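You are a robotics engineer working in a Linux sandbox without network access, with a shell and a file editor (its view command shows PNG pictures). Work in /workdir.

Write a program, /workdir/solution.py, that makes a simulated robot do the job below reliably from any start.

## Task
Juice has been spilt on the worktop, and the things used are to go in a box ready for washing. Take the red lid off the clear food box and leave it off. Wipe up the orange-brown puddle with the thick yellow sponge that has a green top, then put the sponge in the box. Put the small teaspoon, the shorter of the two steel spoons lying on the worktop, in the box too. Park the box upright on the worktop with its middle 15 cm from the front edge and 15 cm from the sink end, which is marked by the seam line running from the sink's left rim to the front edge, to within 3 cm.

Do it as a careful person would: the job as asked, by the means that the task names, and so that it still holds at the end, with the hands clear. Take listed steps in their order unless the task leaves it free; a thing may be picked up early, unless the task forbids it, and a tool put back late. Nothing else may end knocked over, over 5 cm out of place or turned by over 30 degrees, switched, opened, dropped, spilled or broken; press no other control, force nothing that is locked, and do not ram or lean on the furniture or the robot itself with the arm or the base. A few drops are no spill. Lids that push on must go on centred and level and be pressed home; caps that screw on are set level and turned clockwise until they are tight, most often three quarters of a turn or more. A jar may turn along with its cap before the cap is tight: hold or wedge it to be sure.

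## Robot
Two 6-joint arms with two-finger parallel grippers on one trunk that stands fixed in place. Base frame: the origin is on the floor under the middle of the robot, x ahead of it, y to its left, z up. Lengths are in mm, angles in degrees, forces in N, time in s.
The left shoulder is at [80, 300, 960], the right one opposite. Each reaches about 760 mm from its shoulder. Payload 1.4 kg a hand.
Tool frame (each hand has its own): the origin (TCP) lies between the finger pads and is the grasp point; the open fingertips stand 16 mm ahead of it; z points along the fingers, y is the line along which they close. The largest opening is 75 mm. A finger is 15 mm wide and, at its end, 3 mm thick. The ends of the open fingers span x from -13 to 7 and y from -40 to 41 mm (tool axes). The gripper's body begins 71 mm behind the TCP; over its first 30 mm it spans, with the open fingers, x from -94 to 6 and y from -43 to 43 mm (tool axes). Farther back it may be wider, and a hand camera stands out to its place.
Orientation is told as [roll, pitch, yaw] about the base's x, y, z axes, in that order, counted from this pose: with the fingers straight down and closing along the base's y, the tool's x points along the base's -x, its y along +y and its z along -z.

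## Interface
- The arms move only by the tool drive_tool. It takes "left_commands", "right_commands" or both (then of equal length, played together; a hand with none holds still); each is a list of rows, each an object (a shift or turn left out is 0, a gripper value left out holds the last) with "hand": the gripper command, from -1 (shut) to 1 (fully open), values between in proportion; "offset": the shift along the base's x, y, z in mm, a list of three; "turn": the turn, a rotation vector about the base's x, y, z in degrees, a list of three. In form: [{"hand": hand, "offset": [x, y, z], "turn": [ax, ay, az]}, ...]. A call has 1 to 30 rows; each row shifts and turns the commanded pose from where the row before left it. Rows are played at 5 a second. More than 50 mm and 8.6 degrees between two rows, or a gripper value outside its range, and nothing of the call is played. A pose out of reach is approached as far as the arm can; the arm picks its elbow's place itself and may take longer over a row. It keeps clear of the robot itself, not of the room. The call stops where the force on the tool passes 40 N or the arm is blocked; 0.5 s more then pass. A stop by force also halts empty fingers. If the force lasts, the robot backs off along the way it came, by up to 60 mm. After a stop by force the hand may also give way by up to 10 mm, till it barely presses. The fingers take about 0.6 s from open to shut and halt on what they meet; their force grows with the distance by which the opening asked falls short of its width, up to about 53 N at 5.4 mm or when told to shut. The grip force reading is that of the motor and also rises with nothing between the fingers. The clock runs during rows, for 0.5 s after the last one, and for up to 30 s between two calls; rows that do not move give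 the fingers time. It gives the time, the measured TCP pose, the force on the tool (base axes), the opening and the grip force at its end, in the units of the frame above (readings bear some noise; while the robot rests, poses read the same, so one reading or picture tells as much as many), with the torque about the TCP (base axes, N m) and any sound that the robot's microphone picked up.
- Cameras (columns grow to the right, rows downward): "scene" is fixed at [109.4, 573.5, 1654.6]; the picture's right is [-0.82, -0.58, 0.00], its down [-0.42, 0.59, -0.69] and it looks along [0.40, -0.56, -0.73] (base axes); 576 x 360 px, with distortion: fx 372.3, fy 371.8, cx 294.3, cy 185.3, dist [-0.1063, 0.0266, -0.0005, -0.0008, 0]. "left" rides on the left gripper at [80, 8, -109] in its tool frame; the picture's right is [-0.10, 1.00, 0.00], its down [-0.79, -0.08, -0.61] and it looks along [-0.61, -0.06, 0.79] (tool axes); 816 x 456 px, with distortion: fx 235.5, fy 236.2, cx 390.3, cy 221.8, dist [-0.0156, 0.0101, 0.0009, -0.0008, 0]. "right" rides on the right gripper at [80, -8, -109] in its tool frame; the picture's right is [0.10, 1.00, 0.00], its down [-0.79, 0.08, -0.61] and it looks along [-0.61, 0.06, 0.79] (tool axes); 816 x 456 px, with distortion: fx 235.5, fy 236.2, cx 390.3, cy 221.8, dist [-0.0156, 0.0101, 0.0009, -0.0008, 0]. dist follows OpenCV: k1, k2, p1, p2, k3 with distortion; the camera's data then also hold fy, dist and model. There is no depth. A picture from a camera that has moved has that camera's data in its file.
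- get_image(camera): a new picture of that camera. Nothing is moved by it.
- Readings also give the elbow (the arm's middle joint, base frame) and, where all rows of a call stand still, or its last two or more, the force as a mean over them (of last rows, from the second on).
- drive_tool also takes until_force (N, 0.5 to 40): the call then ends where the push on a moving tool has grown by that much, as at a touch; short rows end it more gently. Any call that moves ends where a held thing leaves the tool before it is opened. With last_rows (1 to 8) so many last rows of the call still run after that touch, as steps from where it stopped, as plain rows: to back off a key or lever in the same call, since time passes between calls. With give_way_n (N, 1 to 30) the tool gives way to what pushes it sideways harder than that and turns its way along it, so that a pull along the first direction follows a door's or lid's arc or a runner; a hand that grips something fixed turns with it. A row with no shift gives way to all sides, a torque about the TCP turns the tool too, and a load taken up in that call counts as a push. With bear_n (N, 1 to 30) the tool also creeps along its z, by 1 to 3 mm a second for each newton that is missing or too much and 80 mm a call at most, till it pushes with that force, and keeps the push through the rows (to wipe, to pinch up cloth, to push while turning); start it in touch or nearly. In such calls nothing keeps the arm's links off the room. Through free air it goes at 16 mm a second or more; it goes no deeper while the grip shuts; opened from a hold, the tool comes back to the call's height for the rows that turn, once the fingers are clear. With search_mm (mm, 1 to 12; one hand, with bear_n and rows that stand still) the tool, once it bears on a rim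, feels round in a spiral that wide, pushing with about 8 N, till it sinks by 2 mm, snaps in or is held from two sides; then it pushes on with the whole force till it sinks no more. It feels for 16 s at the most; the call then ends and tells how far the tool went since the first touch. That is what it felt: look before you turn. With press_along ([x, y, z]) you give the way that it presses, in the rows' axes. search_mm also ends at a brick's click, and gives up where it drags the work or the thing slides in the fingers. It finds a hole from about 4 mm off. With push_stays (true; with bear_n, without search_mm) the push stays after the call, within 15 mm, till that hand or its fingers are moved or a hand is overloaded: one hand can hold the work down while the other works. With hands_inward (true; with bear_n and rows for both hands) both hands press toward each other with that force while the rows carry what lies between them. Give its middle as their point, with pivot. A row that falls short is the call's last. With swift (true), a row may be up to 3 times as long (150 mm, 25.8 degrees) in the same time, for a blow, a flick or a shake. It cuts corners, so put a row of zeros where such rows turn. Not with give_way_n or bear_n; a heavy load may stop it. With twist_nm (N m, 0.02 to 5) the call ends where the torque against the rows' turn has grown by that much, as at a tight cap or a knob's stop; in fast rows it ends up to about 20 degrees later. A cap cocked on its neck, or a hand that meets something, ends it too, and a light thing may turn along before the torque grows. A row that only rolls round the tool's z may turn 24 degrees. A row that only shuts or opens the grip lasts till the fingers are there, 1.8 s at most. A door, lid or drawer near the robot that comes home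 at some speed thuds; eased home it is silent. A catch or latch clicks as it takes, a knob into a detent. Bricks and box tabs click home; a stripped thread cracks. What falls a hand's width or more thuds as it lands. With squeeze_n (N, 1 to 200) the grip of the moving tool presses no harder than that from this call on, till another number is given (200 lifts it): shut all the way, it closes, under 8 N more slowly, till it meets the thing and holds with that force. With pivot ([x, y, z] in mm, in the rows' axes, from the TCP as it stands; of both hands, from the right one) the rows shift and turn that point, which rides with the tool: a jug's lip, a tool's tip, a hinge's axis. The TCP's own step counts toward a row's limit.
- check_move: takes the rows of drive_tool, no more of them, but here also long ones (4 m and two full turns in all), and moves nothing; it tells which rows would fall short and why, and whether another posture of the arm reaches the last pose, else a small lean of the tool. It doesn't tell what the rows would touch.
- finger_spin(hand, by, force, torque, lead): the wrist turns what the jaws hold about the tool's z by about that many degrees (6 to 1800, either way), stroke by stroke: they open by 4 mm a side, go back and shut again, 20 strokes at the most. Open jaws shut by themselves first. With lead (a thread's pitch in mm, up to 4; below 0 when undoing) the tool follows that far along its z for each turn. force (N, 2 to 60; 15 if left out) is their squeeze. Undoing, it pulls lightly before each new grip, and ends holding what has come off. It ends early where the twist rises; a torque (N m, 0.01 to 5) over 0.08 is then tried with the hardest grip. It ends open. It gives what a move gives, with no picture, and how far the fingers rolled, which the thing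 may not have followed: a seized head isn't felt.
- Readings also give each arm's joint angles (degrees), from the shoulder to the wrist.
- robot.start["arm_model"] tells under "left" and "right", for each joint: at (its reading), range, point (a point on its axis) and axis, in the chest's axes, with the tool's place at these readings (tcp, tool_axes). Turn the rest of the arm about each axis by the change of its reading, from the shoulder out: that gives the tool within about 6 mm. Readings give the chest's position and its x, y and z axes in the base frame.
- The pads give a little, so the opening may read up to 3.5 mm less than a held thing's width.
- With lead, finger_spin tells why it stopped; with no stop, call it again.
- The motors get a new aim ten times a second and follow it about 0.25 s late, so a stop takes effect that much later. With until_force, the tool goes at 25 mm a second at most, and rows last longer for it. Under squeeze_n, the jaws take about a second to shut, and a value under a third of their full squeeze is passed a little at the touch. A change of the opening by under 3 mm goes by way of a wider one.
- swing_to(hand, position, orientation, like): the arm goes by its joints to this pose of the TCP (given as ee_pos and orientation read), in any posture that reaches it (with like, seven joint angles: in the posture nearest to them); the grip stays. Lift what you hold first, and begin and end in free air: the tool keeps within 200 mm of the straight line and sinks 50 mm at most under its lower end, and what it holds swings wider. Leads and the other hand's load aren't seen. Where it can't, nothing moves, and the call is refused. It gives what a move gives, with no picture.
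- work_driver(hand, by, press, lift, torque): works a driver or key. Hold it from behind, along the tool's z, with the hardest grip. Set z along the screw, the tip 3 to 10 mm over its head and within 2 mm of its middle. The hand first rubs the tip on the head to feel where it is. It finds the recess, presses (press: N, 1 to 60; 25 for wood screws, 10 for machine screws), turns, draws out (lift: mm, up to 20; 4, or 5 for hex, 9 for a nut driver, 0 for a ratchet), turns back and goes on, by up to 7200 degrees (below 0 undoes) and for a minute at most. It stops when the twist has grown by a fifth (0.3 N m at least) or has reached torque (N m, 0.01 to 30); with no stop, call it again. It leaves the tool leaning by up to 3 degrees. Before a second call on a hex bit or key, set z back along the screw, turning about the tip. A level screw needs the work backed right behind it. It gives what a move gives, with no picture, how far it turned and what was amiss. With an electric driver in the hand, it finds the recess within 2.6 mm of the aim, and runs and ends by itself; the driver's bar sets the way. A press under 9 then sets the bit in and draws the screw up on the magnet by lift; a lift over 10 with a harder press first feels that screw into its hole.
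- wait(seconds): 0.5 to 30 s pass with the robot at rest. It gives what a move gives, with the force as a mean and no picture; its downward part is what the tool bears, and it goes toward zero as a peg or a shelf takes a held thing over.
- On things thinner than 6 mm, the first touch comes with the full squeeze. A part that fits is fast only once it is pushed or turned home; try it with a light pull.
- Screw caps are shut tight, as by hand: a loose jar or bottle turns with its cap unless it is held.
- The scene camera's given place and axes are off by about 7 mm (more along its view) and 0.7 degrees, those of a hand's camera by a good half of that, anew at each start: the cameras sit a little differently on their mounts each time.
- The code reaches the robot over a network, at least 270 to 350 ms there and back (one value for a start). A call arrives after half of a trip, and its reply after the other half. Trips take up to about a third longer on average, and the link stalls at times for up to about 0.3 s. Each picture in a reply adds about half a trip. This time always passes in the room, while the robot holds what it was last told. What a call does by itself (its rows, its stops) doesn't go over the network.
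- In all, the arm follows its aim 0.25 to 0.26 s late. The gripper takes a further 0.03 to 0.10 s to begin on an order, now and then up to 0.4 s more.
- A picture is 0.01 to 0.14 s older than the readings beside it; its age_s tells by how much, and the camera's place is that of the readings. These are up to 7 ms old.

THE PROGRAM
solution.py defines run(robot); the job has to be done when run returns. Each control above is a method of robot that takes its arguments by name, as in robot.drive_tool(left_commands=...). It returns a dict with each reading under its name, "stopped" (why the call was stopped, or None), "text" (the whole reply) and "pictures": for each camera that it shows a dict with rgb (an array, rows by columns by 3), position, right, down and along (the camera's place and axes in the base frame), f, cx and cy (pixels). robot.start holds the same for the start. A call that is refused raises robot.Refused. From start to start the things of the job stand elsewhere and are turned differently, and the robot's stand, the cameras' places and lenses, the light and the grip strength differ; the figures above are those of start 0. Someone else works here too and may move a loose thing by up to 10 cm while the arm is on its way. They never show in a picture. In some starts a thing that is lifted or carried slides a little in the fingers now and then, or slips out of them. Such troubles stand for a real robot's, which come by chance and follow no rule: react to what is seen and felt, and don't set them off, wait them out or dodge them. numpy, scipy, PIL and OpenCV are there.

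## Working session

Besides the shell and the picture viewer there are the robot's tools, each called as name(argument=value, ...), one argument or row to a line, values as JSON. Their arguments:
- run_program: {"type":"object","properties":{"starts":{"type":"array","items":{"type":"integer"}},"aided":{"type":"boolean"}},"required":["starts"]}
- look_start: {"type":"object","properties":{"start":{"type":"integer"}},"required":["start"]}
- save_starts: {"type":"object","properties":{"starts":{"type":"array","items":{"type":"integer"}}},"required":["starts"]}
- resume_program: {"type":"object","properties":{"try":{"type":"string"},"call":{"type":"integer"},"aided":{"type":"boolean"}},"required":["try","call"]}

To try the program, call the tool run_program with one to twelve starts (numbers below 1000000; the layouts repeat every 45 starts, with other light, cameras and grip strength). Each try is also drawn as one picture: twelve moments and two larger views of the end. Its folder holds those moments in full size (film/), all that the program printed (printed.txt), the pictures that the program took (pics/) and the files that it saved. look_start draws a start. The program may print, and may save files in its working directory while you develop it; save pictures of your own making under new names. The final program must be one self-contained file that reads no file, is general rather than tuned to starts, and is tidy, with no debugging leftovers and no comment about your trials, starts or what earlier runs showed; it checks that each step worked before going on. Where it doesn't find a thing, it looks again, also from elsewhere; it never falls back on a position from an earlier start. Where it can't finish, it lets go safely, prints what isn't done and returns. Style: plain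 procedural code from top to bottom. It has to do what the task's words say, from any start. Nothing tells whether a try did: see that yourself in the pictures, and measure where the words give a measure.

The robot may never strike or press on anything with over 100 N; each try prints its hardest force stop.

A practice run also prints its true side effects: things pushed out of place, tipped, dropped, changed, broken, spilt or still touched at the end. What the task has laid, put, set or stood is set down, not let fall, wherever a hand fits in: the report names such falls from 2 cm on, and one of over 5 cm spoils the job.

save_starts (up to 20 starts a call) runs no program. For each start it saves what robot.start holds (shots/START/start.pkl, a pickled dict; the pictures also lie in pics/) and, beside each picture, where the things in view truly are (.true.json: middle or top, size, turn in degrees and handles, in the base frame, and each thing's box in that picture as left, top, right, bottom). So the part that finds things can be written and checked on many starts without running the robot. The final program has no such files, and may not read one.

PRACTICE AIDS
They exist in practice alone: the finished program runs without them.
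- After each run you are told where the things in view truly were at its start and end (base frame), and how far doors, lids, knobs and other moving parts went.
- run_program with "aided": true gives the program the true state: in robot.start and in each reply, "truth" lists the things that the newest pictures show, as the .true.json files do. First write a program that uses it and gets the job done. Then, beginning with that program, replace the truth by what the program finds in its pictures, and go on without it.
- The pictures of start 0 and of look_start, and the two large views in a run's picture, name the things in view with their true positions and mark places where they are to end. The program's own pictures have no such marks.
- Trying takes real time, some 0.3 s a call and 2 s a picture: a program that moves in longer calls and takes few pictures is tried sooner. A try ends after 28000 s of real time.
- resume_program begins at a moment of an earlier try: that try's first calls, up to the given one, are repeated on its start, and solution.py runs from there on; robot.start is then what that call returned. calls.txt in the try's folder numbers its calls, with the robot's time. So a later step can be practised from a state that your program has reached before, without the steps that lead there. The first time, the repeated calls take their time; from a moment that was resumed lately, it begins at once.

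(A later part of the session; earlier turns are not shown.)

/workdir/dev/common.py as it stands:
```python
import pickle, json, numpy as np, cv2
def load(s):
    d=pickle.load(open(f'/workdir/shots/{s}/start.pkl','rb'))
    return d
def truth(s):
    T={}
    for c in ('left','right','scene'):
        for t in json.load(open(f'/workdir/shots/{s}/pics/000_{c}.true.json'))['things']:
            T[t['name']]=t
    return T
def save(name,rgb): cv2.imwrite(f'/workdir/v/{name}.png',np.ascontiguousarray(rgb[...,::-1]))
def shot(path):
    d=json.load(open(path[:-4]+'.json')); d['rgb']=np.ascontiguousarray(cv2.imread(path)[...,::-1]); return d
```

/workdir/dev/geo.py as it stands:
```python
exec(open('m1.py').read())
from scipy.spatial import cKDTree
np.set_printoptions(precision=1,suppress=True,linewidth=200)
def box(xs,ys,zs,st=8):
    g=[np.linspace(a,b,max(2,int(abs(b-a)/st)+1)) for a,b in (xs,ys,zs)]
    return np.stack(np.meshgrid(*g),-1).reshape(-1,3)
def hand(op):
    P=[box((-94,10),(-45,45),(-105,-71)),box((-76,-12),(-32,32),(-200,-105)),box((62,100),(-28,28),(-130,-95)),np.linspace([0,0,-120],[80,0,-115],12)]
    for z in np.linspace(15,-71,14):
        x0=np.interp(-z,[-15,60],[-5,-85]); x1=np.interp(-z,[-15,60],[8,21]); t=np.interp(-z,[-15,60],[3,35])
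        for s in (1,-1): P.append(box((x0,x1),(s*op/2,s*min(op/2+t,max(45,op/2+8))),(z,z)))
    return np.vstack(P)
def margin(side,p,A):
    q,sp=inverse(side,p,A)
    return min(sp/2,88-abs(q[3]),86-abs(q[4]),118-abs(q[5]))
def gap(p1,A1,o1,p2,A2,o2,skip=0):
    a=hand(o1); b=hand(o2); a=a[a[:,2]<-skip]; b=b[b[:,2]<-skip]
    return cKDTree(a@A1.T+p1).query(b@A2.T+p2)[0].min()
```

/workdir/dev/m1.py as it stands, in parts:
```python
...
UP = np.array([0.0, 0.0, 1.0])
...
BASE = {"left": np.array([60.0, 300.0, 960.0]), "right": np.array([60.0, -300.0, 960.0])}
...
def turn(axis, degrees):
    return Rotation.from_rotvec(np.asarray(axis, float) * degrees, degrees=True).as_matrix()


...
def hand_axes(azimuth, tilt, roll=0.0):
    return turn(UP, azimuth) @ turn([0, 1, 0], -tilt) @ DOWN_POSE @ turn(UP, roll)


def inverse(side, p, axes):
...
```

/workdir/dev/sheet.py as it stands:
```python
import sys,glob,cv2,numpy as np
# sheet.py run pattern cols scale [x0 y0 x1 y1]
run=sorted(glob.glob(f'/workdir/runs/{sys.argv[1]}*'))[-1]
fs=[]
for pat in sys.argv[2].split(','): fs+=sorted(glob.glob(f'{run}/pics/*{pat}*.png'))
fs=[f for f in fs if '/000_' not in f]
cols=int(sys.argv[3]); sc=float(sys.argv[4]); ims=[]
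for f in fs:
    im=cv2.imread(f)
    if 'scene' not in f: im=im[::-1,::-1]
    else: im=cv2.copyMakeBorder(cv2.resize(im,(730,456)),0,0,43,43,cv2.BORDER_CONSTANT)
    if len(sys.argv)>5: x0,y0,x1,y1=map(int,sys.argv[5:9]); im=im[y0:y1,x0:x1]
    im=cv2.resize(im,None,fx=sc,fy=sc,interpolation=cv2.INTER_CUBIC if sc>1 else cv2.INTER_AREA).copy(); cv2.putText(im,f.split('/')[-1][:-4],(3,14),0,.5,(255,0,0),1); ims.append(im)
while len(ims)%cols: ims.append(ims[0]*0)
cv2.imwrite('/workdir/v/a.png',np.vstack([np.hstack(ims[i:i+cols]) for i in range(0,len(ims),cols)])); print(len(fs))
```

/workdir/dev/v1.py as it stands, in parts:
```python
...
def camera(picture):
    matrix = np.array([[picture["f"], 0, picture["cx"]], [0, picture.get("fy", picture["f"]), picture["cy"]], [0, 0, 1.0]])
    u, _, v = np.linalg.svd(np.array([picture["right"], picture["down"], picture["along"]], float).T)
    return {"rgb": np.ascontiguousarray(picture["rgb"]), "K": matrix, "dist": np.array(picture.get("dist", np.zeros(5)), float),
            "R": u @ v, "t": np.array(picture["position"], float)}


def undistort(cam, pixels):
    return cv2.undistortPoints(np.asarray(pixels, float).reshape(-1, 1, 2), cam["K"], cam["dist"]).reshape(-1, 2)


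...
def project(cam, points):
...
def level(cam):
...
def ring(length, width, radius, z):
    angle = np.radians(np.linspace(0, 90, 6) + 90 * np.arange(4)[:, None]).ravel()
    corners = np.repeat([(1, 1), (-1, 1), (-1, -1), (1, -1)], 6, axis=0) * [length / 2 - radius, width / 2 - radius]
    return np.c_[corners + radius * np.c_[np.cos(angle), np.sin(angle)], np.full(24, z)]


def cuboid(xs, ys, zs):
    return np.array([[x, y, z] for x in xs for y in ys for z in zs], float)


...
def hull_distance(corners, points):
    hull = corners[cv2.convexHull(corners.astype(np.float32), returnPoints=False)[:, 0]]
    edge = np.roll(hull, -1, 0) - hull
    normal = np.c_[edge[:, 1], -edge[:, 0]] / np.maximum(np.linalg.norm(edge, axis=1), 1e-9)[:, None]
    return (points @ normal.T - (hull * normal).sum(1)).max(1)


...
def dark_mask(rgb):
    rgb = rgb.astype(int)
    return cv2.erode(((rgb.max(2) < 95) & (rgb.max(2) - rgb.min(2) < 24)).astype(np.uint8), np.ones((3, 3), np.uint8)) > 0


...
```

resume_program(
  try="runs/029_start0",
  call=61,
  aided=true,
)

```text
start 0: the program ran to its end; ended at 89 s after 27 calls; force stops 0; side effects: food box tipped; food box/cap is still touched; sponge was laid on the spill, not wiped over it; picture: runs/030_start0/film.png
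truly, at the start (base frame, mm): food box middle [620.0, 50.0, 930.0], turned 0.0 degrees; sponge middle [670.0, -160.0, 916.0]; teaspoon middle [616.0, 291.0, 907.0], turned 78.0 degrees; worktop top [760.0, 520.0, 900.0], turned -90.0 degrees; scouring pad middle [530.0, 400.0, 905.0]; top kitchen drawer middle [622.0, 85.0, 777.0], slid to 0.0 (shut 0.0, open 475.0); lid middle [620.0, 50.0, 959.0], turned 0.0 degrees; mug middle [510.0, 684.0, 954.0], turned -90.0 degrees
truly, at the end (base frame, mm): food box middle [489.0, 44.0, 941.0], turned 31.0 degrees; sponge middle [670.0, -160.0, 916.0]; teaspoon middle [616.0, 291.0, 907.0], turned 78.0 degrees; worktop top [760.0, 520.0, 900.0], turned -90.0 degrees; lid middle [508.0, 11.0, 953.0], turned 28.0 degrees; top kitchen drawer middle [622.0, 85.0, 777.0], slid to 0.0 (shut 0.0, open 475.0); scouring pad middle [530.0, 400.0, 905.0]; second kitchen drawer middle [622.0, 85.0, 634.0], slid to 0.0 (shut 0.0, open 475.0); dish brush middle [875.0, 0.0, 920.0], turned 82.0 degrees
truly, parts that move: top kitchen drawer slides from 0 (shut) to 475 (open) mm: 0 at the start, 0 to 0 on the way, 0 at the end; second kitchen drawer slides from 0 (shut) to 475 (open) mm: 0 at the start, 0 to 0 on the way, 0 at the end
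0, 79), ('food box', [475.0, 68.0, 942.0], 30.0, 77)]
ease     t=71.7 l [455.2 101.5 989.7] z [0.32, -0.68, -0.66] F [-3.2, -1.0, 4.2] T [-0.04, -0.11, -0.02] op 0.0 40.4  []
   TRUE [('lid', [491.0, 40.0, 949.0], 29.0, 79), ('food box', [475.0, 67.0, 942.0], 30.0, 78)]
align    t=74.0 r [487.7   9.6 998.7] z [0.83, 0.19, -0.53] F [-1.0, -1.6, -0.6] T [0.03, 0.09, 0.06] op 15.9 53.0  []
   TRUE [('lid', [512.0, 5.0, 954.0], 23.0, 68), ('food box', [498.0, 38.0, 942.0], 24.0, 77)]
out1     t=76.2 r [ 479.3   24.6 1001. ] z [0.83, 0.21, -0.51] F [0.3, -0.7, -0.1] T [-0.02, -0.04, -0.12] op 15.9 52.7  []
         t=76.2 l [447.5 108.8 964.6] z [0.28, -0.64, -0.72] F [-0.2, -0.3, 0.0] T [-0.12, -0.03, 0.0] op 0.0 41.1  []
   TRUE [('lid', [505.0, 19.0, 957.0], 28.0, 65), ('food box', [490.0, 48.0, 943.0], 27.0, 75)]
out2     t=78.6 r [479.7  20.7 998.2] z [0.78, 0.28, -0.55] F [7.4, 6.9, 2.2] T [-0.06, -0.05, 0.01] op 15.9 53.1  []
         t=78.6 l [447.4 108.6 964.4] z [0.28, -0.64, -0.72] F [-1.4, 0.8, 0.1] T [-0.1, -0.04, 0.0] op 0.0 40.7  []
   TRUE [('lid', [500.0, 24.0, 950.0], 28.0, 73), ('food box', [483.0, 56.0, 941.0], 28.0, 81)]
out3     t=81.0 r [ 478.8   18.8 1000.1] z [0.81, 0.23, -0.53] F [1.6, 0.7, 2.3] T [0.02, 0.12, 0.06] op 15.9 52.9  []
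         t=81.0 l [447.4 108.7 964.2] z [0.28, -0.63, -0.72] F [-1.7, 0.5, 0.9] T [-0.16, 0.03, -0.05] op 0.0 40.5  []
   TRUE [('lid', [503.0, 16.0, 955.0], 27.0, 67), ('food box', [484.0, 51.0, 941.0], 29.0, 81)]
out4     t=83.3 r [482.6  13.4 998. ] z [0.78, 0.28, -0.56] F [-2.7, -2.7, -4.3] T [0.06, -0.09, -0.04] op 15.9 53.1  []
         t=83.3 l [447.3 108.7 964. ] z [0.28, -0.63, -0.72] F [-2.6, -0.1, 0.4] T [-0.13, -0.03, 0.04] op 0.0 41.2  []
   TRUE [('lid', [502.0, 18.0, 950.0], 28.0, 75), ('food box', [486.0, 49.0, 941.0], 29.0, 81)]
out5     t=85.7 r [ 485.2    8.  1004.4] z [0.82, 0.22, -0.53] F [-0.9, -1.6, 0.0] T [0.04, 0.04, 0.04] op 15.9 52.6  []
         t=85.7 l [447.3 108.8 963.9] z [0.28, -0.63, -0.72] F [-1.1, -0.3, 0.3] T [-0.12, -0.04, 0.0] op 0.0 40.9  []
   TRUE [('lid', [509.0, 4.0, 959.0], 26.0, 68), ('food box', [488.0, 44.0, 941.0], 30.0, 81)]
out6     t=88.1 r [ 489.3    5.8 1001. ] z [0.78, 0.29, -0.56] F [-1.7, -0.6, -3.5] T [0.05, -0.08, -0.06] op 15.9 52.6  []
         t=88.1 l [447.2 108.7 963.8] z [0.28, -0.63, -0.72] F [-1.5, -1.0, 0.1] T [-0.15, 0.0, -0.03] op 0.0 40.8  []
   TRUE [('lid', [508.0, 11.0, 953.0], 28.0, 75), ('food box', [489.0, 44.0, 941.0], 31.0, 81)]
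```

```bash
cd /workdir/dev; cat ../runs/030_start0/printed.txt | head -14; tail -1 ../runs/030_start0/calls.txt; python3 sheet.py 030 right 4 0.9 200 150 620 456
```

```text
now      t=67.2 r [473.3  30.5 997.2] z [0.74, 0.36, -0.57] F [-2.7, 3.9, -0.2] T [0.03, -0.04, 0.0] op 16.6 53.1  ['heard: pop']
   TRUE [('lid', [490.0, 41.0, 949.0], 29.0, 79), ('food box', [474.0, 68.0, 942.0], 30.0, 77)]
relax    t=68.8 r [473.4  30.4 997.1] z [0.74, 0.36, -0.57] F [-4.2, 3.7, 0.1] T [-0.03, -0.05, 0.03] op 16.5 52.7  []
   TRUE [('lid', [490.0, 41.0, 949.0], 29.0, 79), ('food box', [475.0, 68.0, 942.0], 30.0, 77)]
ease     t=71.7 l [455.2 101.5 989.7] z [0.32, -0.68, -0.66] F [-3.2, -1.0, 4.2] T [-0.04, -0.11, -0.02] op 0.0 40.4  []
   TRUE [('lid', [491.0, 40.0, 949.0], 29.0, 79), ('food box', [475.0, 67.0, 942.0], 30.0, 78)]
align    t=74.0 r [487.7   9.6 998.7] z [0.83, 0.19, -0.53] F [-1.0, -1.6, -0.6] T [0.03, 0.09, 0.06] op 15.9 53.0  []
   TRUE [('lid', [512.0, 5.0, 954.0], 23.0, 68), ('food box', [498.0, 38.0, 942.0], 24.0, 77)]
out1     t=76.2 r [ 479.3   24.6 1001. ] z [0.83, 0.21, -0.51] F [0.3, -0.7, -0.1] T [-0.02, -0.04, -0.12] op 15.9 52.7  []
         t=76.2 l [447.5 108.8 964.6] z [0.28, -0.64, -0.72] F [-0.2, -0.3, 0.0] T [-0.12, -0.03, 0.0] op 0.0 41.1  []
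   TRUE [('lid', [505.0, 19.0, 957.0], 28.0, 65), ('food box', [490.0, 48.0, 943.0], 27.0, 75)]
out2     t=78.6 r [479.7  20.7 998.2] z [0.78, 0.28, -0.55] F [7.4, 6.9, 2.2] T [-0.06, -0.05, 0.01] op 15.9 53.1  []
         t=78.6 l [447.4 108.6 964.4] z [0.28, -0.64, -0.72] F [-1.4, 0.8, 0.1] T [-0.1, -0.04, 0.0] op 0.0 40.7  []
   TRUE [('lid', [500.0, 24.0, 950.0], 28.0, 73), ('food box', [483.0, 56.0, 941.0], 28.0, 81)]
88 89.0 s get_image
8
```

View /workdir/v/a.png

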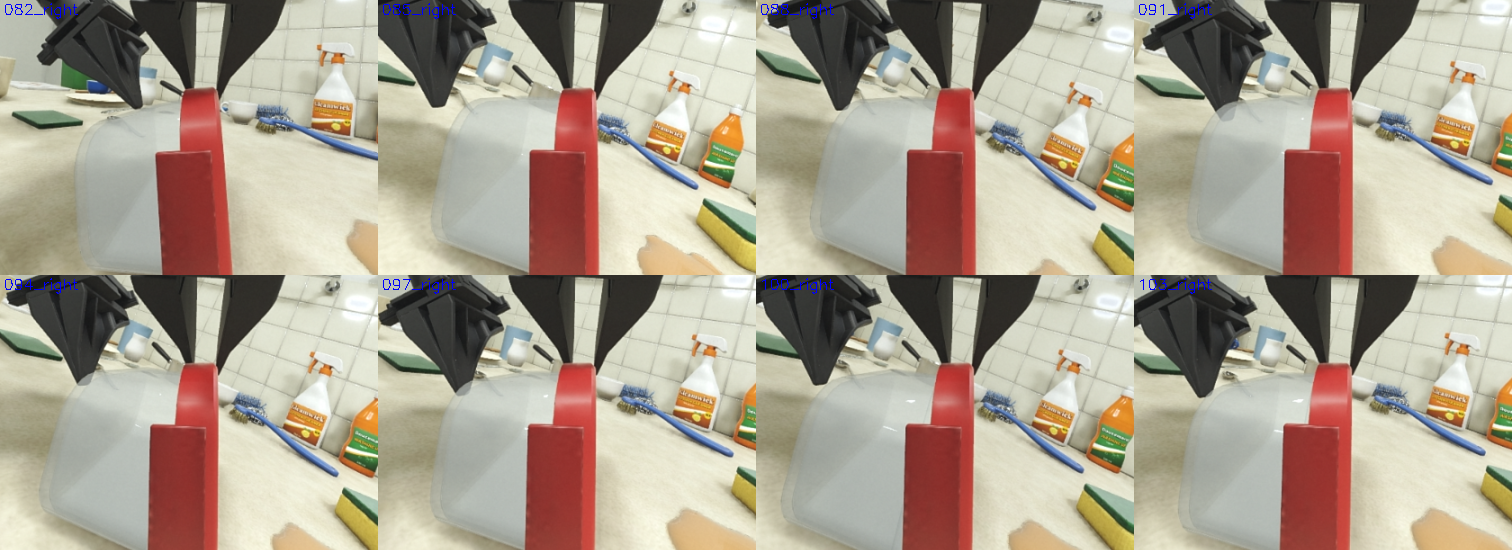

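```bash
cd /workdir/dev; cat > t1.py <<'EOF'
exec(open('geo.py').read())
lidpts=box((-80,80),(-8,8),(-49,49))
for x in (400,490):
  for y in (0,50,100):
    for psi in (-15,-30,-45,-60):
        B=turn(UP,psi)@turn([1,0,0],-14); lid=np.array([x,y,949.])
        L=turn(UP,psi)@turn([1,0,0],-4)@hand_axes(0,50); pl=lid+B@[-20,0,47]
        ml=margin('left',pl,L); best=[]
        for az in range(50,150,10):
            for t in (25,35,45):
              for roll in (0,90,-90):
                R=hand_axes(az,t,roll); tip=lid+B@[5,42,39]; pr=tip-15*R[:,2]
                mr=min(margin('right',pr,R),margin('right',pr+UP*30,R))
                if mr>5:
                    h=hand(0); g2=cKDTree(lidpts@B.T+lid).query(h@R.T+pr)[0].min()
                    best.append((round(gap(pl,L,17,pr,R,0,20)),az,t,roll,round(mr),round(g2)))
        print(x,y,psi,'L',round(ml),sorted(best)[-3:])
EOF
python3 t1.py
```

```text
400 0 -15 L 64 [(2, 90, 35, 90, 8, 2), (2, 90, 45, 90, 22, 1), (5, 100, 45, 90, 7, 2)]
400 0 -30 L 71 [(2, 70, 45, 90, 45, 1), (3, 80, 45, 90, 33, 1), (8, 90, 45, 90, 18, 1)]
400 0 -45 L 71 [(5, 70, 45, 90, 43, 2), (13, 80, 45, 90, 30, 1), (18, 90, 45, 90, 15, 1)]
400 0 -60 L 62 [(15, 70, 45, 90, 42, 2), (20, 80, 45, 90, 29, 2), (24, 90, 45, 90, 14, 2)]
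400 50 -15 L 68 [(1, 90, 45, 0, 14, 3), (2, 80, 45, 90, 27, 1), (2, 90, 45, 90, 13, 1)]
400 50 -30 L 71 [(2, 70, 45, 90, 35, 1), (3, 80, 45, 90, 23, 1), (8, 90, 45, 90, 10, 1)]
400 50 -45 L 69 [(5, 70, 45, 90, 34, 2), (13, 80, 45, 90, 22, 1), (18, 90, 45, 90, 8, 1)]
400 50 -60 L 57 [(15, 70, 45, 90, 33, 2), (20, 80, 45, 90, 21, 2), (24, 90, 45, 90, 7, 2)]
400 100 -15 L 69 [(1, 70, 35, 90, 5, 3), (1, 80, 45, 0, 9, 2), (2, 80, 45, 90, 15, 1)]
400 100 -30 L 70 [(1, 60, 45, 90, 32, 1), (2, 70, 45, 90, 23, 1), (3, 80, 45, 90, 12, 1)]
400 100 -45 L 65 [(2, 60, 45, 90, 31, 1), (5, 70, 45, 90, 22, 2), (13, 80, 45, 90, 11, 1)]
400 100 -60 L 52 [(8, 60, 45, 90, 32, 1), (15, 70, 45, 90, 22, 2), (20, 80, 45, 90, 11, 2)]
490 0 -15 L 59 [(1, 60, 45, -90, 11, 1), (1, 60, 45, 0, 16, 2), (1, 60, 45, 90, 25, 1)]
490 0 -30 L 60 [(1, 60, 45, 0, 13, 2), (1, 60, 45, 90, 21, 1), (2, 70, 45, 90, 9, 1)]
490 0 -45 L 56 [(2, 50, 45, 90, 28, 1), (2, 60, 45, 90, 19, 1), (5, 70, 45, 90, 6, 2)]
490 0 -60 L 45 [(1, 60, 45, 0, 10, 2), (3, 50, 45, 90, 28, 1), (8, 60, 45, 90, 17, 1)]
490 50 -15 L 69 [(1, 60, 35, -90, 10, 1), (1, 60, 45, -90, 15, 1), (1, 60, 45, 90, 15, 1)]
490 50 -30 L 70 [(1, 50, 45, -90, 23, 2), (1, 60, 45, -90, 14, 1), (1, 60, 45, 90, 12, 1)]
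490 50 -45 L 64 [(1, 50, 45, -90, 22, 2), (2, 50, 45, 90, 19, 1), (2, 60, 45, 90, 10, 1)]
490 50 -60 L 51 [(1, 60, 45, -90, 11, 1), (3, 50, 45, 90, 18, 1), (8, 60, 45, 90, 9, 1)]
490 100 -15 L 71 [(0, 70, 45, -90, 8, 1), (1, 50, 45, 90, 10, 2), (1, 60, 45, -90, 16, 1)]
490 100 -30 L 70 [(0, 70, 45, -90, 7, 1), (1, 50, 45, -90, 14, 2), (1, 60, 45, -90, 15, 1)]
490 100 -45 L 61 [(1, 50, 45, -90, 13, 2), (1, 70, 45, -90, 6, 1), (2, 50, 45, 90, 7, 1)]
490 100 -60 L 49 [(1, 50, 45, -90, 15, 1), (1, 60, 45, -90, 15, 1), (3, 50, 45, 90, 7, 1)]
```

```bash
cd /workdir/dev; cat > t1.py <<'EOF'
exec(open('geo.py').read())
from common import *
for d,u in ((55,-25),(60,-30),(65,-40),(70,-45)):
  for x in (520,570,620):
    print(d,x,end='  ')
    for y in (0,50,100):
        A=hand_axes(90-d,80,90); p=np.array([x+u,y-47,959.])
        q,sp=inverse('left',p,A); q2,sp2=inverse('left',p-A[:,2]*30+[0,-20,0],A)
        print(q.round().astype(int),round(sp),round(sp2),end=' | ')
    print()
print()
for s in range(45):
    T=truth(s); b=np.array(T['food box']['centre']); sp=T['teaspoon']; c=np.array(sp['centre'])
    v=c-BASE['left']; az=np.degrees(np.arctan2(v[1],v[0]))
    g=T['sponge']; cs=np.array(g['corners']); e=[cs[1]-cs[0],cs[2]-cs[1]]; e=max(e,key=np.linalg.norm); gy=np.degrees(np.arctan2(e[1],e[0])); gc=np.array(g['centre']); w=gc-BASE['right']; az2=np.degrees(np.arctan2(w[1],w[0]))
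    print(s,b[:2],'spoon',(c-b)[:2],sp['yaw'],'dist %.0f rel %.0f'%(np.hypot(*v[:2]),(sp['yaw']-az+180)%360-180),'| sponge',(gc-b)[:2],'yaw %.0f dist %.0f rel %.0f top %.0f'%((gy+90)%180-90,np.hypot(*w[:2]),(gy-az2+90)%180-90,g['top_z']))
EOF
python3 t1.py
```

```text
55 520  [-56  80  14  90  80  -4] -56 -99 | [-53  70  31  66  80  13] 6 -42 | [-49  50  72  28  78  30] 65 20 | 
55 570  [-52  80  14  68  79  18] -57 -101 | [-49  80  14  54  78  33] -1 -41 | [-45  56  64  16  76  45] 48 18 | 
55 620  [-48  81  14  51  78  34] -69 -104 | [-45  81  14  41  76  45] -21 -49 | [-42  66  47  15  73  54] 21 1 | 
60 520  [-56  79  14  67  79  20] -9 -54 | [-53  55  64  28  78  34] 48 7 | [-50  44  86   5  76  46] 100 67 | 
60 570  [-52  81  14  49  77  38] -16 -51 | [-49  61  55  18  75  48] 33 5 | [-46  50  77  -2  72  56] 77 56 | 
60 620  [-49  82  14  36  75  49] -36 -60 | [-45  73  33  20  72  56] 7 -11 | [-42  58  62  -1  69  62] 46 33 | 
65 520  [-58  60  54  30  78  37] 31 -6 | [-54  47  80   7  76  47] 83 52 | [-51  39  97 -10  73  55] 130 107 | 
65 570  [-53  67  43  21  75  50] 17 -8 | [-50  53  71   0  72  57] 62 43 | [-46  45  88 -14  69  63] 104 90 | 
65 620  [-49  82  14  27  72  58] -7 -23 | [-46  62  56   1  69  63] 34 22 | [-42  53  75 -13  65  67] 71 63 | 
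70 520  [-58  52  71   7  75  50] 63 36 | [-55  43  90  -9  72  57] 110 89 | [-51  36 105 -22  69  63] 154 138 | 
70 570  [-54  59  61   2  71  59] 43 26 | [-50  49  81 -12  68  64] 85 72 | [-47  42  95 -23  65  68] 125 116 | 
70 620  [-50  69  43   6  68  65] 16 5 | [-46  57  67 -10  64  68] 55 48 | [-42  49  83 -21  61  72] 92 87 | 

0 [620.  50.] spoon [ -4. 241.] 78.0 dist 556 rel 79 | sponge [  50. -210.] yaw -58 dist 626 rel -71 top 932
1 [570.  50.] spoon [ 80. 266.] 122.0 dist 590 rel 120 | sponge [ 101. -171.] yaw -46 dist 637 rel -63 top 932
2 [570.  50.] spoon [122. 113.] -21.0 dist 647 rel -9 | sponge [  48. -241.] yaw 71 dist 569 rel 60 top 932
3 [570.  50.] spoon [122. 199.] -3.0 dist 634 rel 2 | sponge [ -22. -288.] yaw 83 dist 492 rel 76 top 988
4 [570. 100.] spoon [-25. 152.] 81.0 dist 487 rel 87 | sponge [  62. -153.] yaw -77 dist 623 rel 80 top 932
5 [520.   0.] spoon [144. 199.] -90.0 dist 612 rel -81 | sponge [ 136. -130.] yaw 0 dist 620 rel -16 top 932
6 [570.   0.] spoon [118. 148.] 72.0 dist 646 rel 86 | sponge [ 125. -168.] yaw -37 dist 649 rel -49 top 932
7 [520.   0.] spoon [158. 160.] -77.0 dist 634 rel -64 | sponge [  66. -131.] yaw -20 dist 552 rel -38 top 932
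8 [620. 100.] spoon [109. 144.] 109.0 dist 671 rel 114 | sponge [ 136. -151.] yaw 14 dist 739 rel -5 top 932
9 [520.   0.] spoon [ 95. 189.] 46.0 dist 566 rel 57 | sponge [  49. -199.] yaw 27 dist 519 rel 16 top 932
10 [520. 100.] spoon [174. 127.] -19.0 dist 638 rel -12 | sponge [  91. -247.] yaw 27 dist 572 rel 12 top 932
11 [570.   0.] spoon [108. 170.] -165.0 dist 632 rel -153 | sponge [  75. -168.] yaw 63 dist 600 rel 51 top 932
12 [520.   0.] spoon [165. 124.] -12.0 dist 649 rel 4 | sponge [ 128. -183.] yaw 4 dist 600 rel -7 top 932
13 [520.   0.] spoon [108. 240.] 178.0 dist 571 rel -176 | sponge [ 163. -222.] yaw -85 dist 628 rel 88 top 932
14 [520.   0.] spoon [  3. 135.] -163.0 dist 492 rel -143 | sponge [ 189. -247.] yaw -76 dist 651 rel -80 top 932
15 [520.  50.] spoon [164. 110.] 0.0 dist 640 rel 13 | sponge [ 102. -133.] yaw -61 dist 602 rel -82 top 932
16 [570.   0.] spoon [ 15. 224.] -147.0 dist 530 rel -139 | sponge [  92. -125.] yaw 78 dist 627 rel 61 top 932
17 [620.   0.] spoon [ 32. 223.] 146.0 dist 597 rel 153 | sponge [  79. -251.] yaw -30 dist 641 rel -34 top 932
18 [570.   0.] spoon [-11. 208.] -68.0 dist 507 rel -58 | sponge [ 134. -137.] yaw -11 dist 664 rel -25 top 932
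19 [570.  50.] spoon [ -1. 235.] -155.0 dist 509 rel -153 | sponge [  57. -171.] yaw -90 dist 595 rel 72 top 932
20 [620.  50.] spoon [-41. 252.] 3.0 dist 519 rel 3 | sponge [ 202. -245.] yaw 8 dist 769 rel -0 top 932
21 [570.   0.] spoon [ 75. 173.] 126.0 dist 599 rel 138 | sponge [  43. -165.] yaw -4 dist 569 rel -18 top 932
22 [570.   0.] spoon [-36. 207.] 70.0 dist 483 rel 81 | sponge [  62. -237.] yaw -58 dist 575 rel -65 top 932
23 [570.  50.] spoon [135. 224.] 50.0 dist 646 rel 52 | sponge [  95. -258.] yaw 42 dist 612 rel 33 top 933
24 [620.  50.] spoon [ 63. 223.] -115.0 dist 624 rel -113 | sponge [  86. -126.] yaw -23 dist 684 rel -42 top 932
25 [570.   0.] spoon [123. 136.] -46.0 dist 654 rel -31 | sponge [  70. -119.] yaw 86 dist 608 rel 69 top 932
26 [520. 100.] spoon [ 98. 239.] -79.0 dist 559 rel -83 | sponge [ 163. -245.] yaw -80 dist 642 rel 86 top 932
27 [570.   0.] spoon [ 12. 183.] -59.0 dist 535 rel -46 | sponge [ 113. -173.] yaw -8 dist 636 rel -19 top 932
28 [620. 100.] spoon [-10.  91.] -164.0 dist 561 rel -153 | sponge [  54. -232.] yaw 61 dist 637 rel 46 top 932
29 [570.  50.] spoon [-62. 217.] 29.0 dist 449 rel 33 | sponge [ 110. -200.] yaw 69 dist 638 rel 55 top 932
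30 [520. 100.] spoon [ -3. 184.] 13.0 dist 457 rel 15 | sponge [ 105. -265.] yaw 16 dist 581 rel 2 top 932
31 [570.  50.] spoon [106. 203.] -75.0 dist 618 rel -71 | sponge [  86. -167.] yaw 58 dist 623 rel 41 top 932
32 [520.   0.] spoon [-101.  145.] -9.0 dist 391 rel 14 | sponge [  94. -211.] yaw -13 dist 561 rel -22 top 932
33 [570.  50.] spoon [108. 159.] -73.0 dist 625 rel -65 | sponge [  46. -229.] yaw 52 dist 569 rel 40 top 932
34 [520.  50.] spoon [121. 222.] -41.0 dist 582 rel -38 | sponge [ 133. -243.] yaw -87 dist 603 rel 82 top 932
35 [520. 100.] spoon [ -9. 110.] -165.0 dist 460 rel -154 | sponge [ 150. -245.] yaw 31 dist 629 rel 17 top 932
36 [520. 100.] spoon [ 34. 150.] 89.0 dist 497 rel 95 | sponge [ 143. -256.] yaw 45 dist 620 rel 31 top 932
37 [620.   0.] spoon [137. 166.] 24.0 dist 710 rel 35 | sponge [  25. -163.] yaw -90 dist 601 rel 77 top 932
38 [520.  50.] spoon [110. 122.] -15.0 dist 584 rel -2 | sponge [ 147. -257.] yaw -70 dist 614 rel -79 top 934
39 [570. 100.] spoon [-75. 142.] -130.0 dist 439 rel -122 | sponge [  46. -186.] yaw 13 dist 596 rel -8 top 932
40 [570.  50.] spoon [-23. 196.] 105.0 dist 490 rel 111 | sponge [  59. -215.] yaw 41 dist 585 rel 28 top 932
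41 [570.  50.] spoon [-71. 114.] 175.0 dist 460 rel -168 | sponge [133. -76.] yaw 86 dist 699 rel 63 top 932
42 [520. 100.] spoon [116. 178.] 141.0 dist 576 rel 143 | sponge [ 145. -262.] yaw 17 dist 621 rel 4 top 932
43 [520.  50.] spoon [-68. 106.] -31.0 dist 418 rel -11 | sponge [ 104. -252.] yaw -14 dist 572 rel -24 top 932
44 [570.  50.] spoon [ 37. 148.] 28.0 dist 556 rel 39 | sponge [  70. -244.] yaw 82 dist 590 rel 71 top 932
```

```bash
cd /workdir/dev; cat > t2.py <<'EOF'
from common import *
import glob
fs=['029_start0/pics/061_right.png','028_start0/pics/047_right.png','028_start0/pics/045_left.png','028_start0/pics/033_left.png']+sorted(glob.glob('/workdir/runs/014_start0/pics/*left.png'))[1:4]+sorted(glob.glob('/workdir/runs/014_start0/pics/*right.png'))[1:3]
ims=[]
for f in fs:
    f=f if f[0]=='/' else '/workdir/runs/'+f
    im=cv2.imread(f)[::-1,::-1]; b,g,r=cv2.split(im.astype(np.float32)); m=(r-g)/(r+g+b+1)>0.2
    n,l,st,c=cv2.connectedComponentsWithStats(m.astype(np.uint8)); i=1+st[1:,4].argmax(); x,y=c[i].astype(int)
    x0=np.clip(x-130,0,816-260); y0=np.clip(y-110,0,456-220)
    ims.append(cv2.resize(np.ascontiguousarray(im[y0:y0+220,x0:x0+260]),None,fx=2.2,fy=2.2,interpolation=cv2.INTER_CUBIC))
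cv2.imwrite('/workdir/v/a.png',np.vstack([np.hstack(ims[i:i+3]) for i in (0,3,6)])); print(fs)
EOF
python3 t2.py
```

```text
['029_start0/pics/061_right.png', '028_start0/pics/047_right.png', '028_start0/pics/045_left.png', '028_start0/pics/033_left.png', '/workdir/runs/014_start0/pics/005_left.png', '/workdir/runs/014_start0/pics/008_left.png', '/workdir/runs/014_start0/pics/012_left.png', '/workdir/runs/014_start0/pics/022_right.png', '/workdir/runs/014_start0/pics/026_right.png']
```

View /workdir/v/a.png

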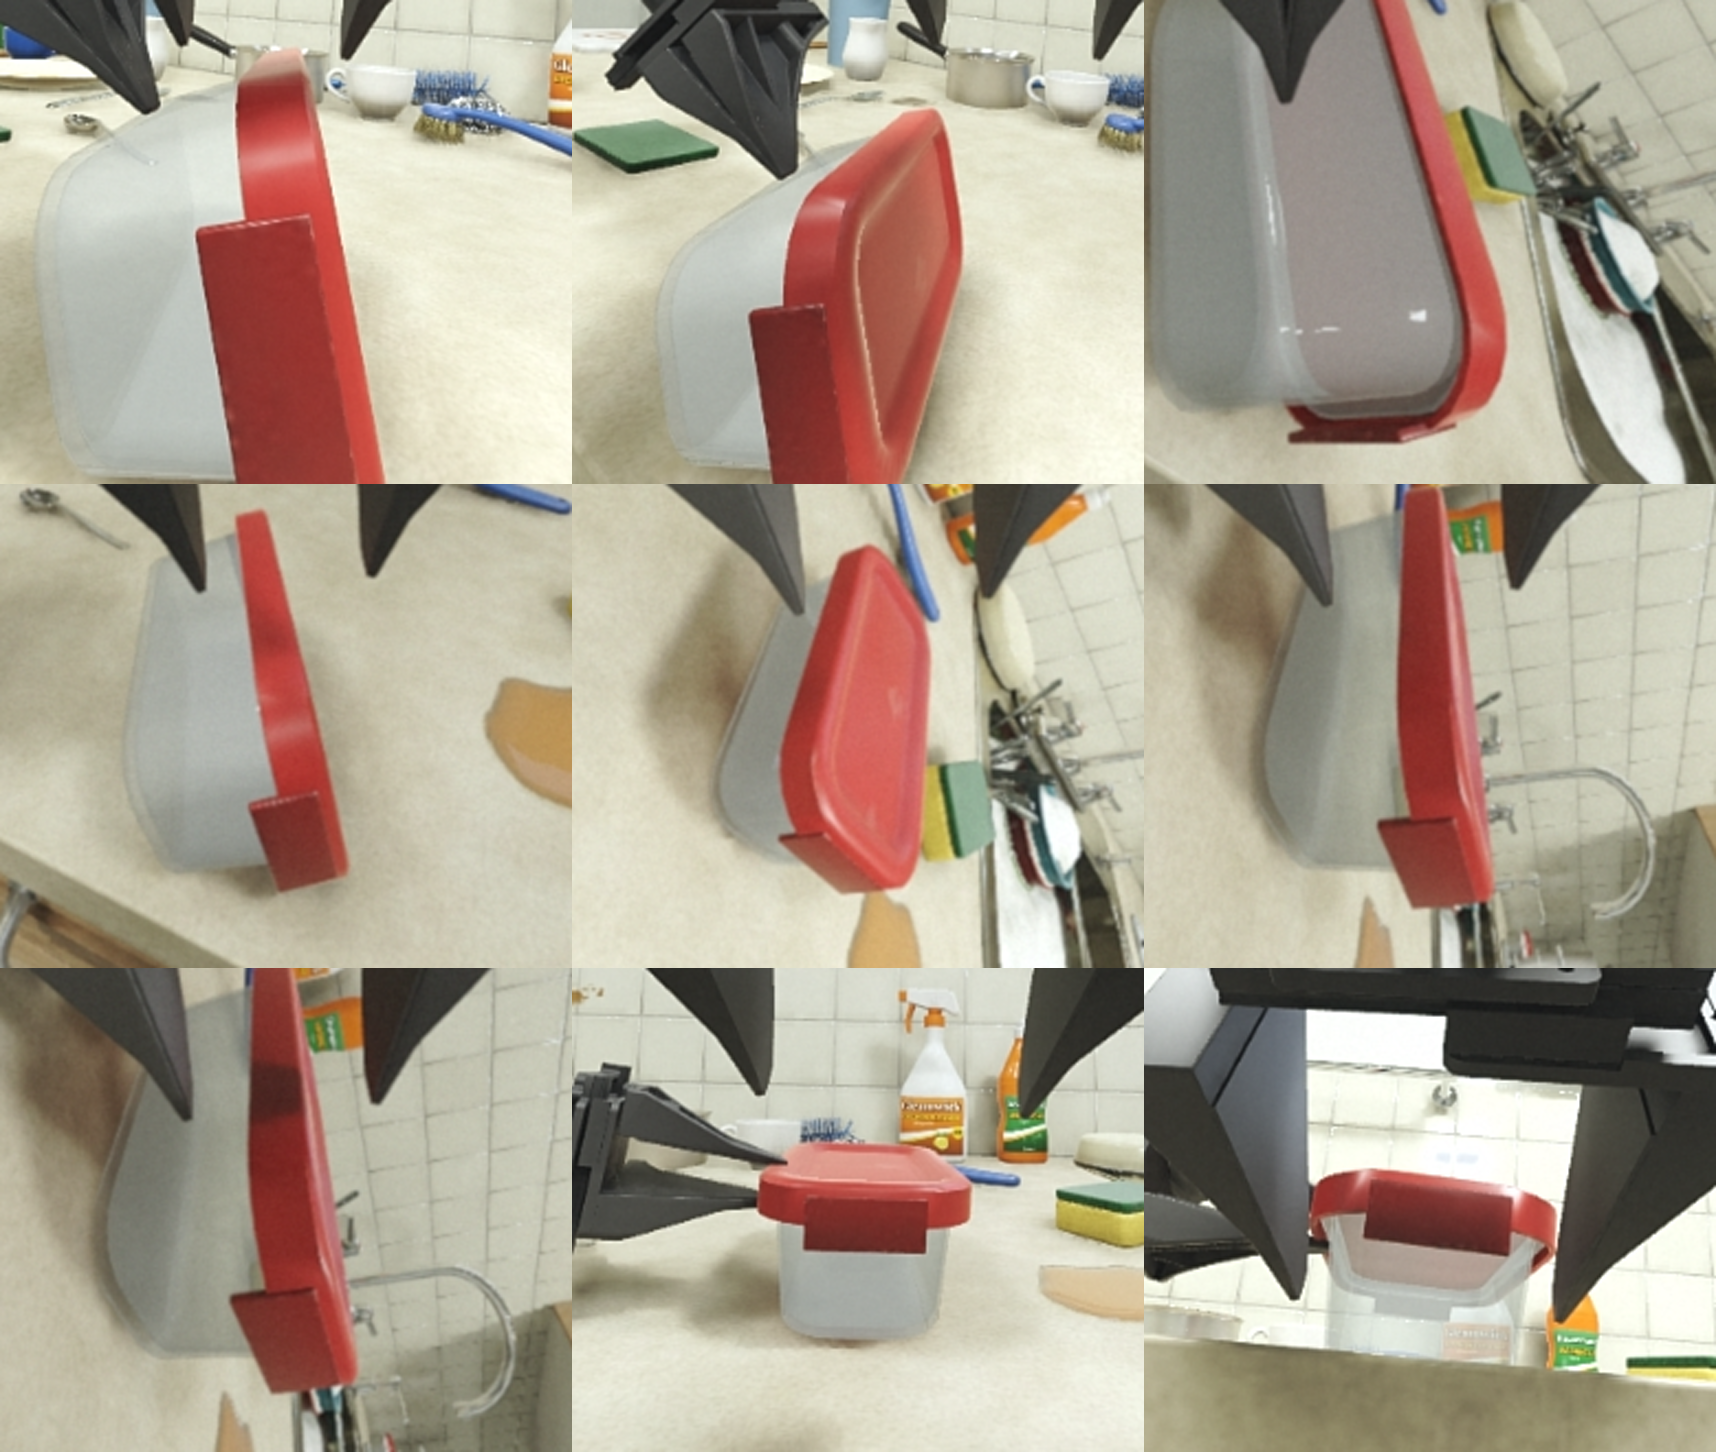

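```bash
cd /workdir/dev; cat > t2.py <<'EOF'
from common import *
exec(open('m1.py').read()); exec(open('v1.py').read())
np.set_printoptions(precision=1,suppress=True,linewidth=200)
import glob
R='/workdir/runs/'
ly=lambda psi:turn(UP,psi)@turn([1,0,0],76)
D=[(R+'029_start0/pics/061_right.png',(486,46,950),ly(29)),(R+'028_start0/pics/047_right.png',(486,46,949),ly(29)),(R+'028_start0/pics/051_right.png',(486,46,949),ly(29)),(R+'028_start0/pics/045_left.png',(486,46,949),ly(29)),(R+'028_start0/pics/036_left.png',(486,46,949),ly(29)),(R+'028_start0/pics/033_left.png',(486,46,949),ly(29)),(R+'027_start0/pics/040_left.png',(480,163,949),ly(4)),(R+'027_start0/pics/064_right.png',(480,163,949),ly(4))]
D+=[(R+'014_start0/pics/%s.png'%n,(620,50,959),np.eye(3)) for n in ('005_left','008_left','012_left')]+[(R+'014_start0/pics/022_right.png',(549,44,960),turn(UP,3))]
def hull_outline(cam,mask):
    pixels=np.vstack([c[:,0] for c in cv2.findContours(mask.astype(np.uint8),cv2.RETR_EXTERNAL,cv2.CHAIN_APPROX_NONE)[0]])
    flat=undistort(cam,pixels)*cam['K'][0,0]
    hidden = cv2.dilate(dark_mask(cam["rgb"]).astype(np.uint8), np.ones((7, 7), np.uint8)) > 0
    hidden[:2] = hidden[-2:] = hidden[:, :2] = hidden[:, -2:] = True
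    return pixels[(hull_distance(flat,flat)>-2)&~hidden[pixels[:,1],pixels[:,0]]]
V=[]
for f,c,A in D:
    cam=camera(shot(f)); tw,d=level(cam); cam['R']=tw@cam['R']
    r,g,b=cv2.split(cam['rgb'].astype(np.float32)); m=((r-g)/(r+g+b+30)>0.13)&(g-b<0.35*(r-g))
    n,l,st,_=cv2.connectedComponentsWithStats(m.astype(np.uint8)); 
    p=project(cam,[c])[0]; i=1+st[1:,4].argmax()
    px=hull_outline(cam,l==i)
    V.append((cam,undistort(cam,px[::2]),np.array(c,float),A,px))
def shape(s):
    L,W,r,z1,ch,tx,tw,t0,t1=s
    return np.vstack([ring(L,W,r,-8.5),ring(L,W,r,z1),ring(L-0.6*ch,W-0.6*ch,r-0.3*ch,z1+0.7*(8.5-z1)),ring(L-2*ch,W-2*ch,r-ch,8.5),cuboid((-tx,tx),(-tw,tw),(t0,t1))])
def res(x,parts=False):
    S=shape(x[:9]); out=[]
    for k,(cam,seen,c,A,px) in enumerate(V):
        v=x[9+6*k:15+6*k]; P=(S@(turn(v[3:],1)@A).T+c+v[:3]-cam['t'])@cam['R']
        out.append(np.r_[hull_distance(P[:,:2]/P[:,2:],seen)*cam['K'][0,0]+0.5,v[:3]/30,v[3:]/0.4])
    return out if parts else np.concatenate(out+[[(x[1]-98)*20]])
x=np.r_[170,98,26,3,4,88,23.5,-15,4,np.zeros(6*len(V))]
x=least_squares(res,x,loss='soft_l1',max_nfev=30).x
x=least_squares(res,x,loss='cauchy',f_scale=0.7,max_nfev=30).x
print(x[:9]); 
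for k,r in enumerate(res(x,True)): print(D[k][0][-25:],x[9+6*k:15+6*k],len(r),np.median(np.abs(r)).round(2),np.mean(np.abs(r)<1).round(2))
EOF
time python3 t2.py
```

```text
[190.8  98.   30.7   6.6  16.6  95.9  22.2 -18.6   1.9]
start0/pics/061_right.png [31.  -3.4 -8.  -3.3  3.9 -1.1] 175 0.32 0.94
start0/pics/047_right.png [28.8  3.  -5.8 -1.5  1.3  1.5] 168 0.25 0.96
start0/pics/051_right.png [31.1 -0.2 -2.4  0.   0.1  1.3] 174 0.27 0.88
_start0/pics/045_left.png [ 9.2 -5.5 -6.8  0.  -0.4  0.2] 153 0.36 0.89
_start0/pics/036_left.png [13.1 -7.5 -6.4 -0.  -0.8  0.1] 135 0.31 0.93
_start0/pics/033_left.png [ 13.2   3.5 -11.9  -1.5   0.   -0. ] 141 0.31 0.91
_start0/pics/040_left.png [ 17.9  -3.1 -16.1  -0.8  -0.   -0.2] 164 0.42 0.87
start0/pics/064_right.png [ 29.9 -12.5   2.5  -1.2   1.7   1.6] 155 0.25 0.94
_start0/pics/005_left.png [  9.4 -12.9 -11.6  -3.    1.7  -2.4] 177 0.39 0.85
_start0/pics/008_left.png [  5.9 -16.   -1.4   0.   -0.   -0.1] 163 0.38 0.81
_start0/pics/012_left.png [  4.6 -13.   -2.4   0.    0.3  -2.4] 161 0.4 0.83
start0/pics/022_right.png [ 25.8 -14.7  -9.3   1.    7.1   0. ] 74 0.46 0.77
real	0m5.634s
user	0m9.679s
sys	0m0.117s
```

```bash
cd /workdir/dev; python3 - <<'EOF'
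s=open('t2.py').read()
s=s.replace("L,W,r,z1,ch,tx,tw,t0,t1=s","z0,W,r,z1,ch,tx,tw,t0,t1=s; L=170").replace("ring(L,W,r,-8.5)","ring(L,W,r,z0)").replace("[[(x[1]-98)*20]]","[[(x[4]-4)*2,(x[8]-3)*1]]").replace("x=np.r_[170,98","x=np.r_[-8.5,98").replace("v[3:]/0.4","v[3:]/0.8")
s+='''
ims=[]
S=shape(x[:9])
for k,(cam,seen,c,A,px) in enumerate(V):
    v=x[9+6*k:15+6*k]; P=project(cam,S@(turn(v[3:],1)@A).T+c+v[:3])
    im=cv2.resize(cam['rgb'],None,fx=2,fy=2,interpolation=cv2.INTER_CUBIC)
    for p in P: cv2.circle(im,tuple((p*2+0.5).astype(int).tolist()),1,(0,255,0),-1)
    for p in px: im[p[1]*2,p[0]*2]=(0,0,255)
    cx,cy=(P.mean(0)*2).astype(int); x0=np.clip(cx-210,0,1632-420); y0=np.clip(cy-230,0,912-460); ims.append(im[y0:y0+460,x0:x0+420][::-1,::-1])
save('a',np.vstack([np.hstack(ims[i:i+4]) for i in (0,4,8)]))
'''
open('t2.py','w').write(s)
EOF
python3 t2.py
```

```text
[ -6.4  92.2  27.    6.9   4.1  86.2  21.1 -16.2   2.9]
start0/pics/061_right.png [13.7 -9.7 -4.1 -3.3  4.2  0. ] 175 0.34 0.94
start0/pics/047_right.png [14.1 -8.4  2.1 -0.9  0.9  1.1] 168 0.25 0.96
start0/pics/051_right.png [12.2 -7.   4.5  0.5 -0.3  2.5] 174 0.32 0.89
_start0/pics/045_left.png [-4.3  1.5  0.3  0.1 -0.7  0.5] 153 0.36 0.94
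_start0/pics/036_left.png [-0.3 -0.9  2.9 -0.  -0.8  0.1] 135 0.29 0.93
_start0/pics/033_left.png [-4.1 -1.7  2.5 -1.2 -0.5  0.1] 141 0.36 0.9
_start0/pics/040_left.png [ 1.  -1.6 -0.2 -0.4 -0.1 -0.3] 164 0.44 0.82
start0/pics/064_right.png [ 11.  -18.3   9.6  -1.    1.1   1. ] 155 0.21 0.95
_start0/pics/005_left.png [-7.2  3.3 -1.9 -2.1  1.  -1.5] 177 0.35 0.82
_start0/pics/008_left.png [-10.7  -0.2  -0.7   0.4   0.   -0.4] 163 0.38 0.8
_start0/pics/012_left.png [-10.4  -1.1  -2.1   0.2   0.2  -1.4] 161 0.39 0.81
start0/pics/022_right.png [ 3.4 -9.1 -5.6  2.9  6.3  6.6] 74 0.47 0.74
```

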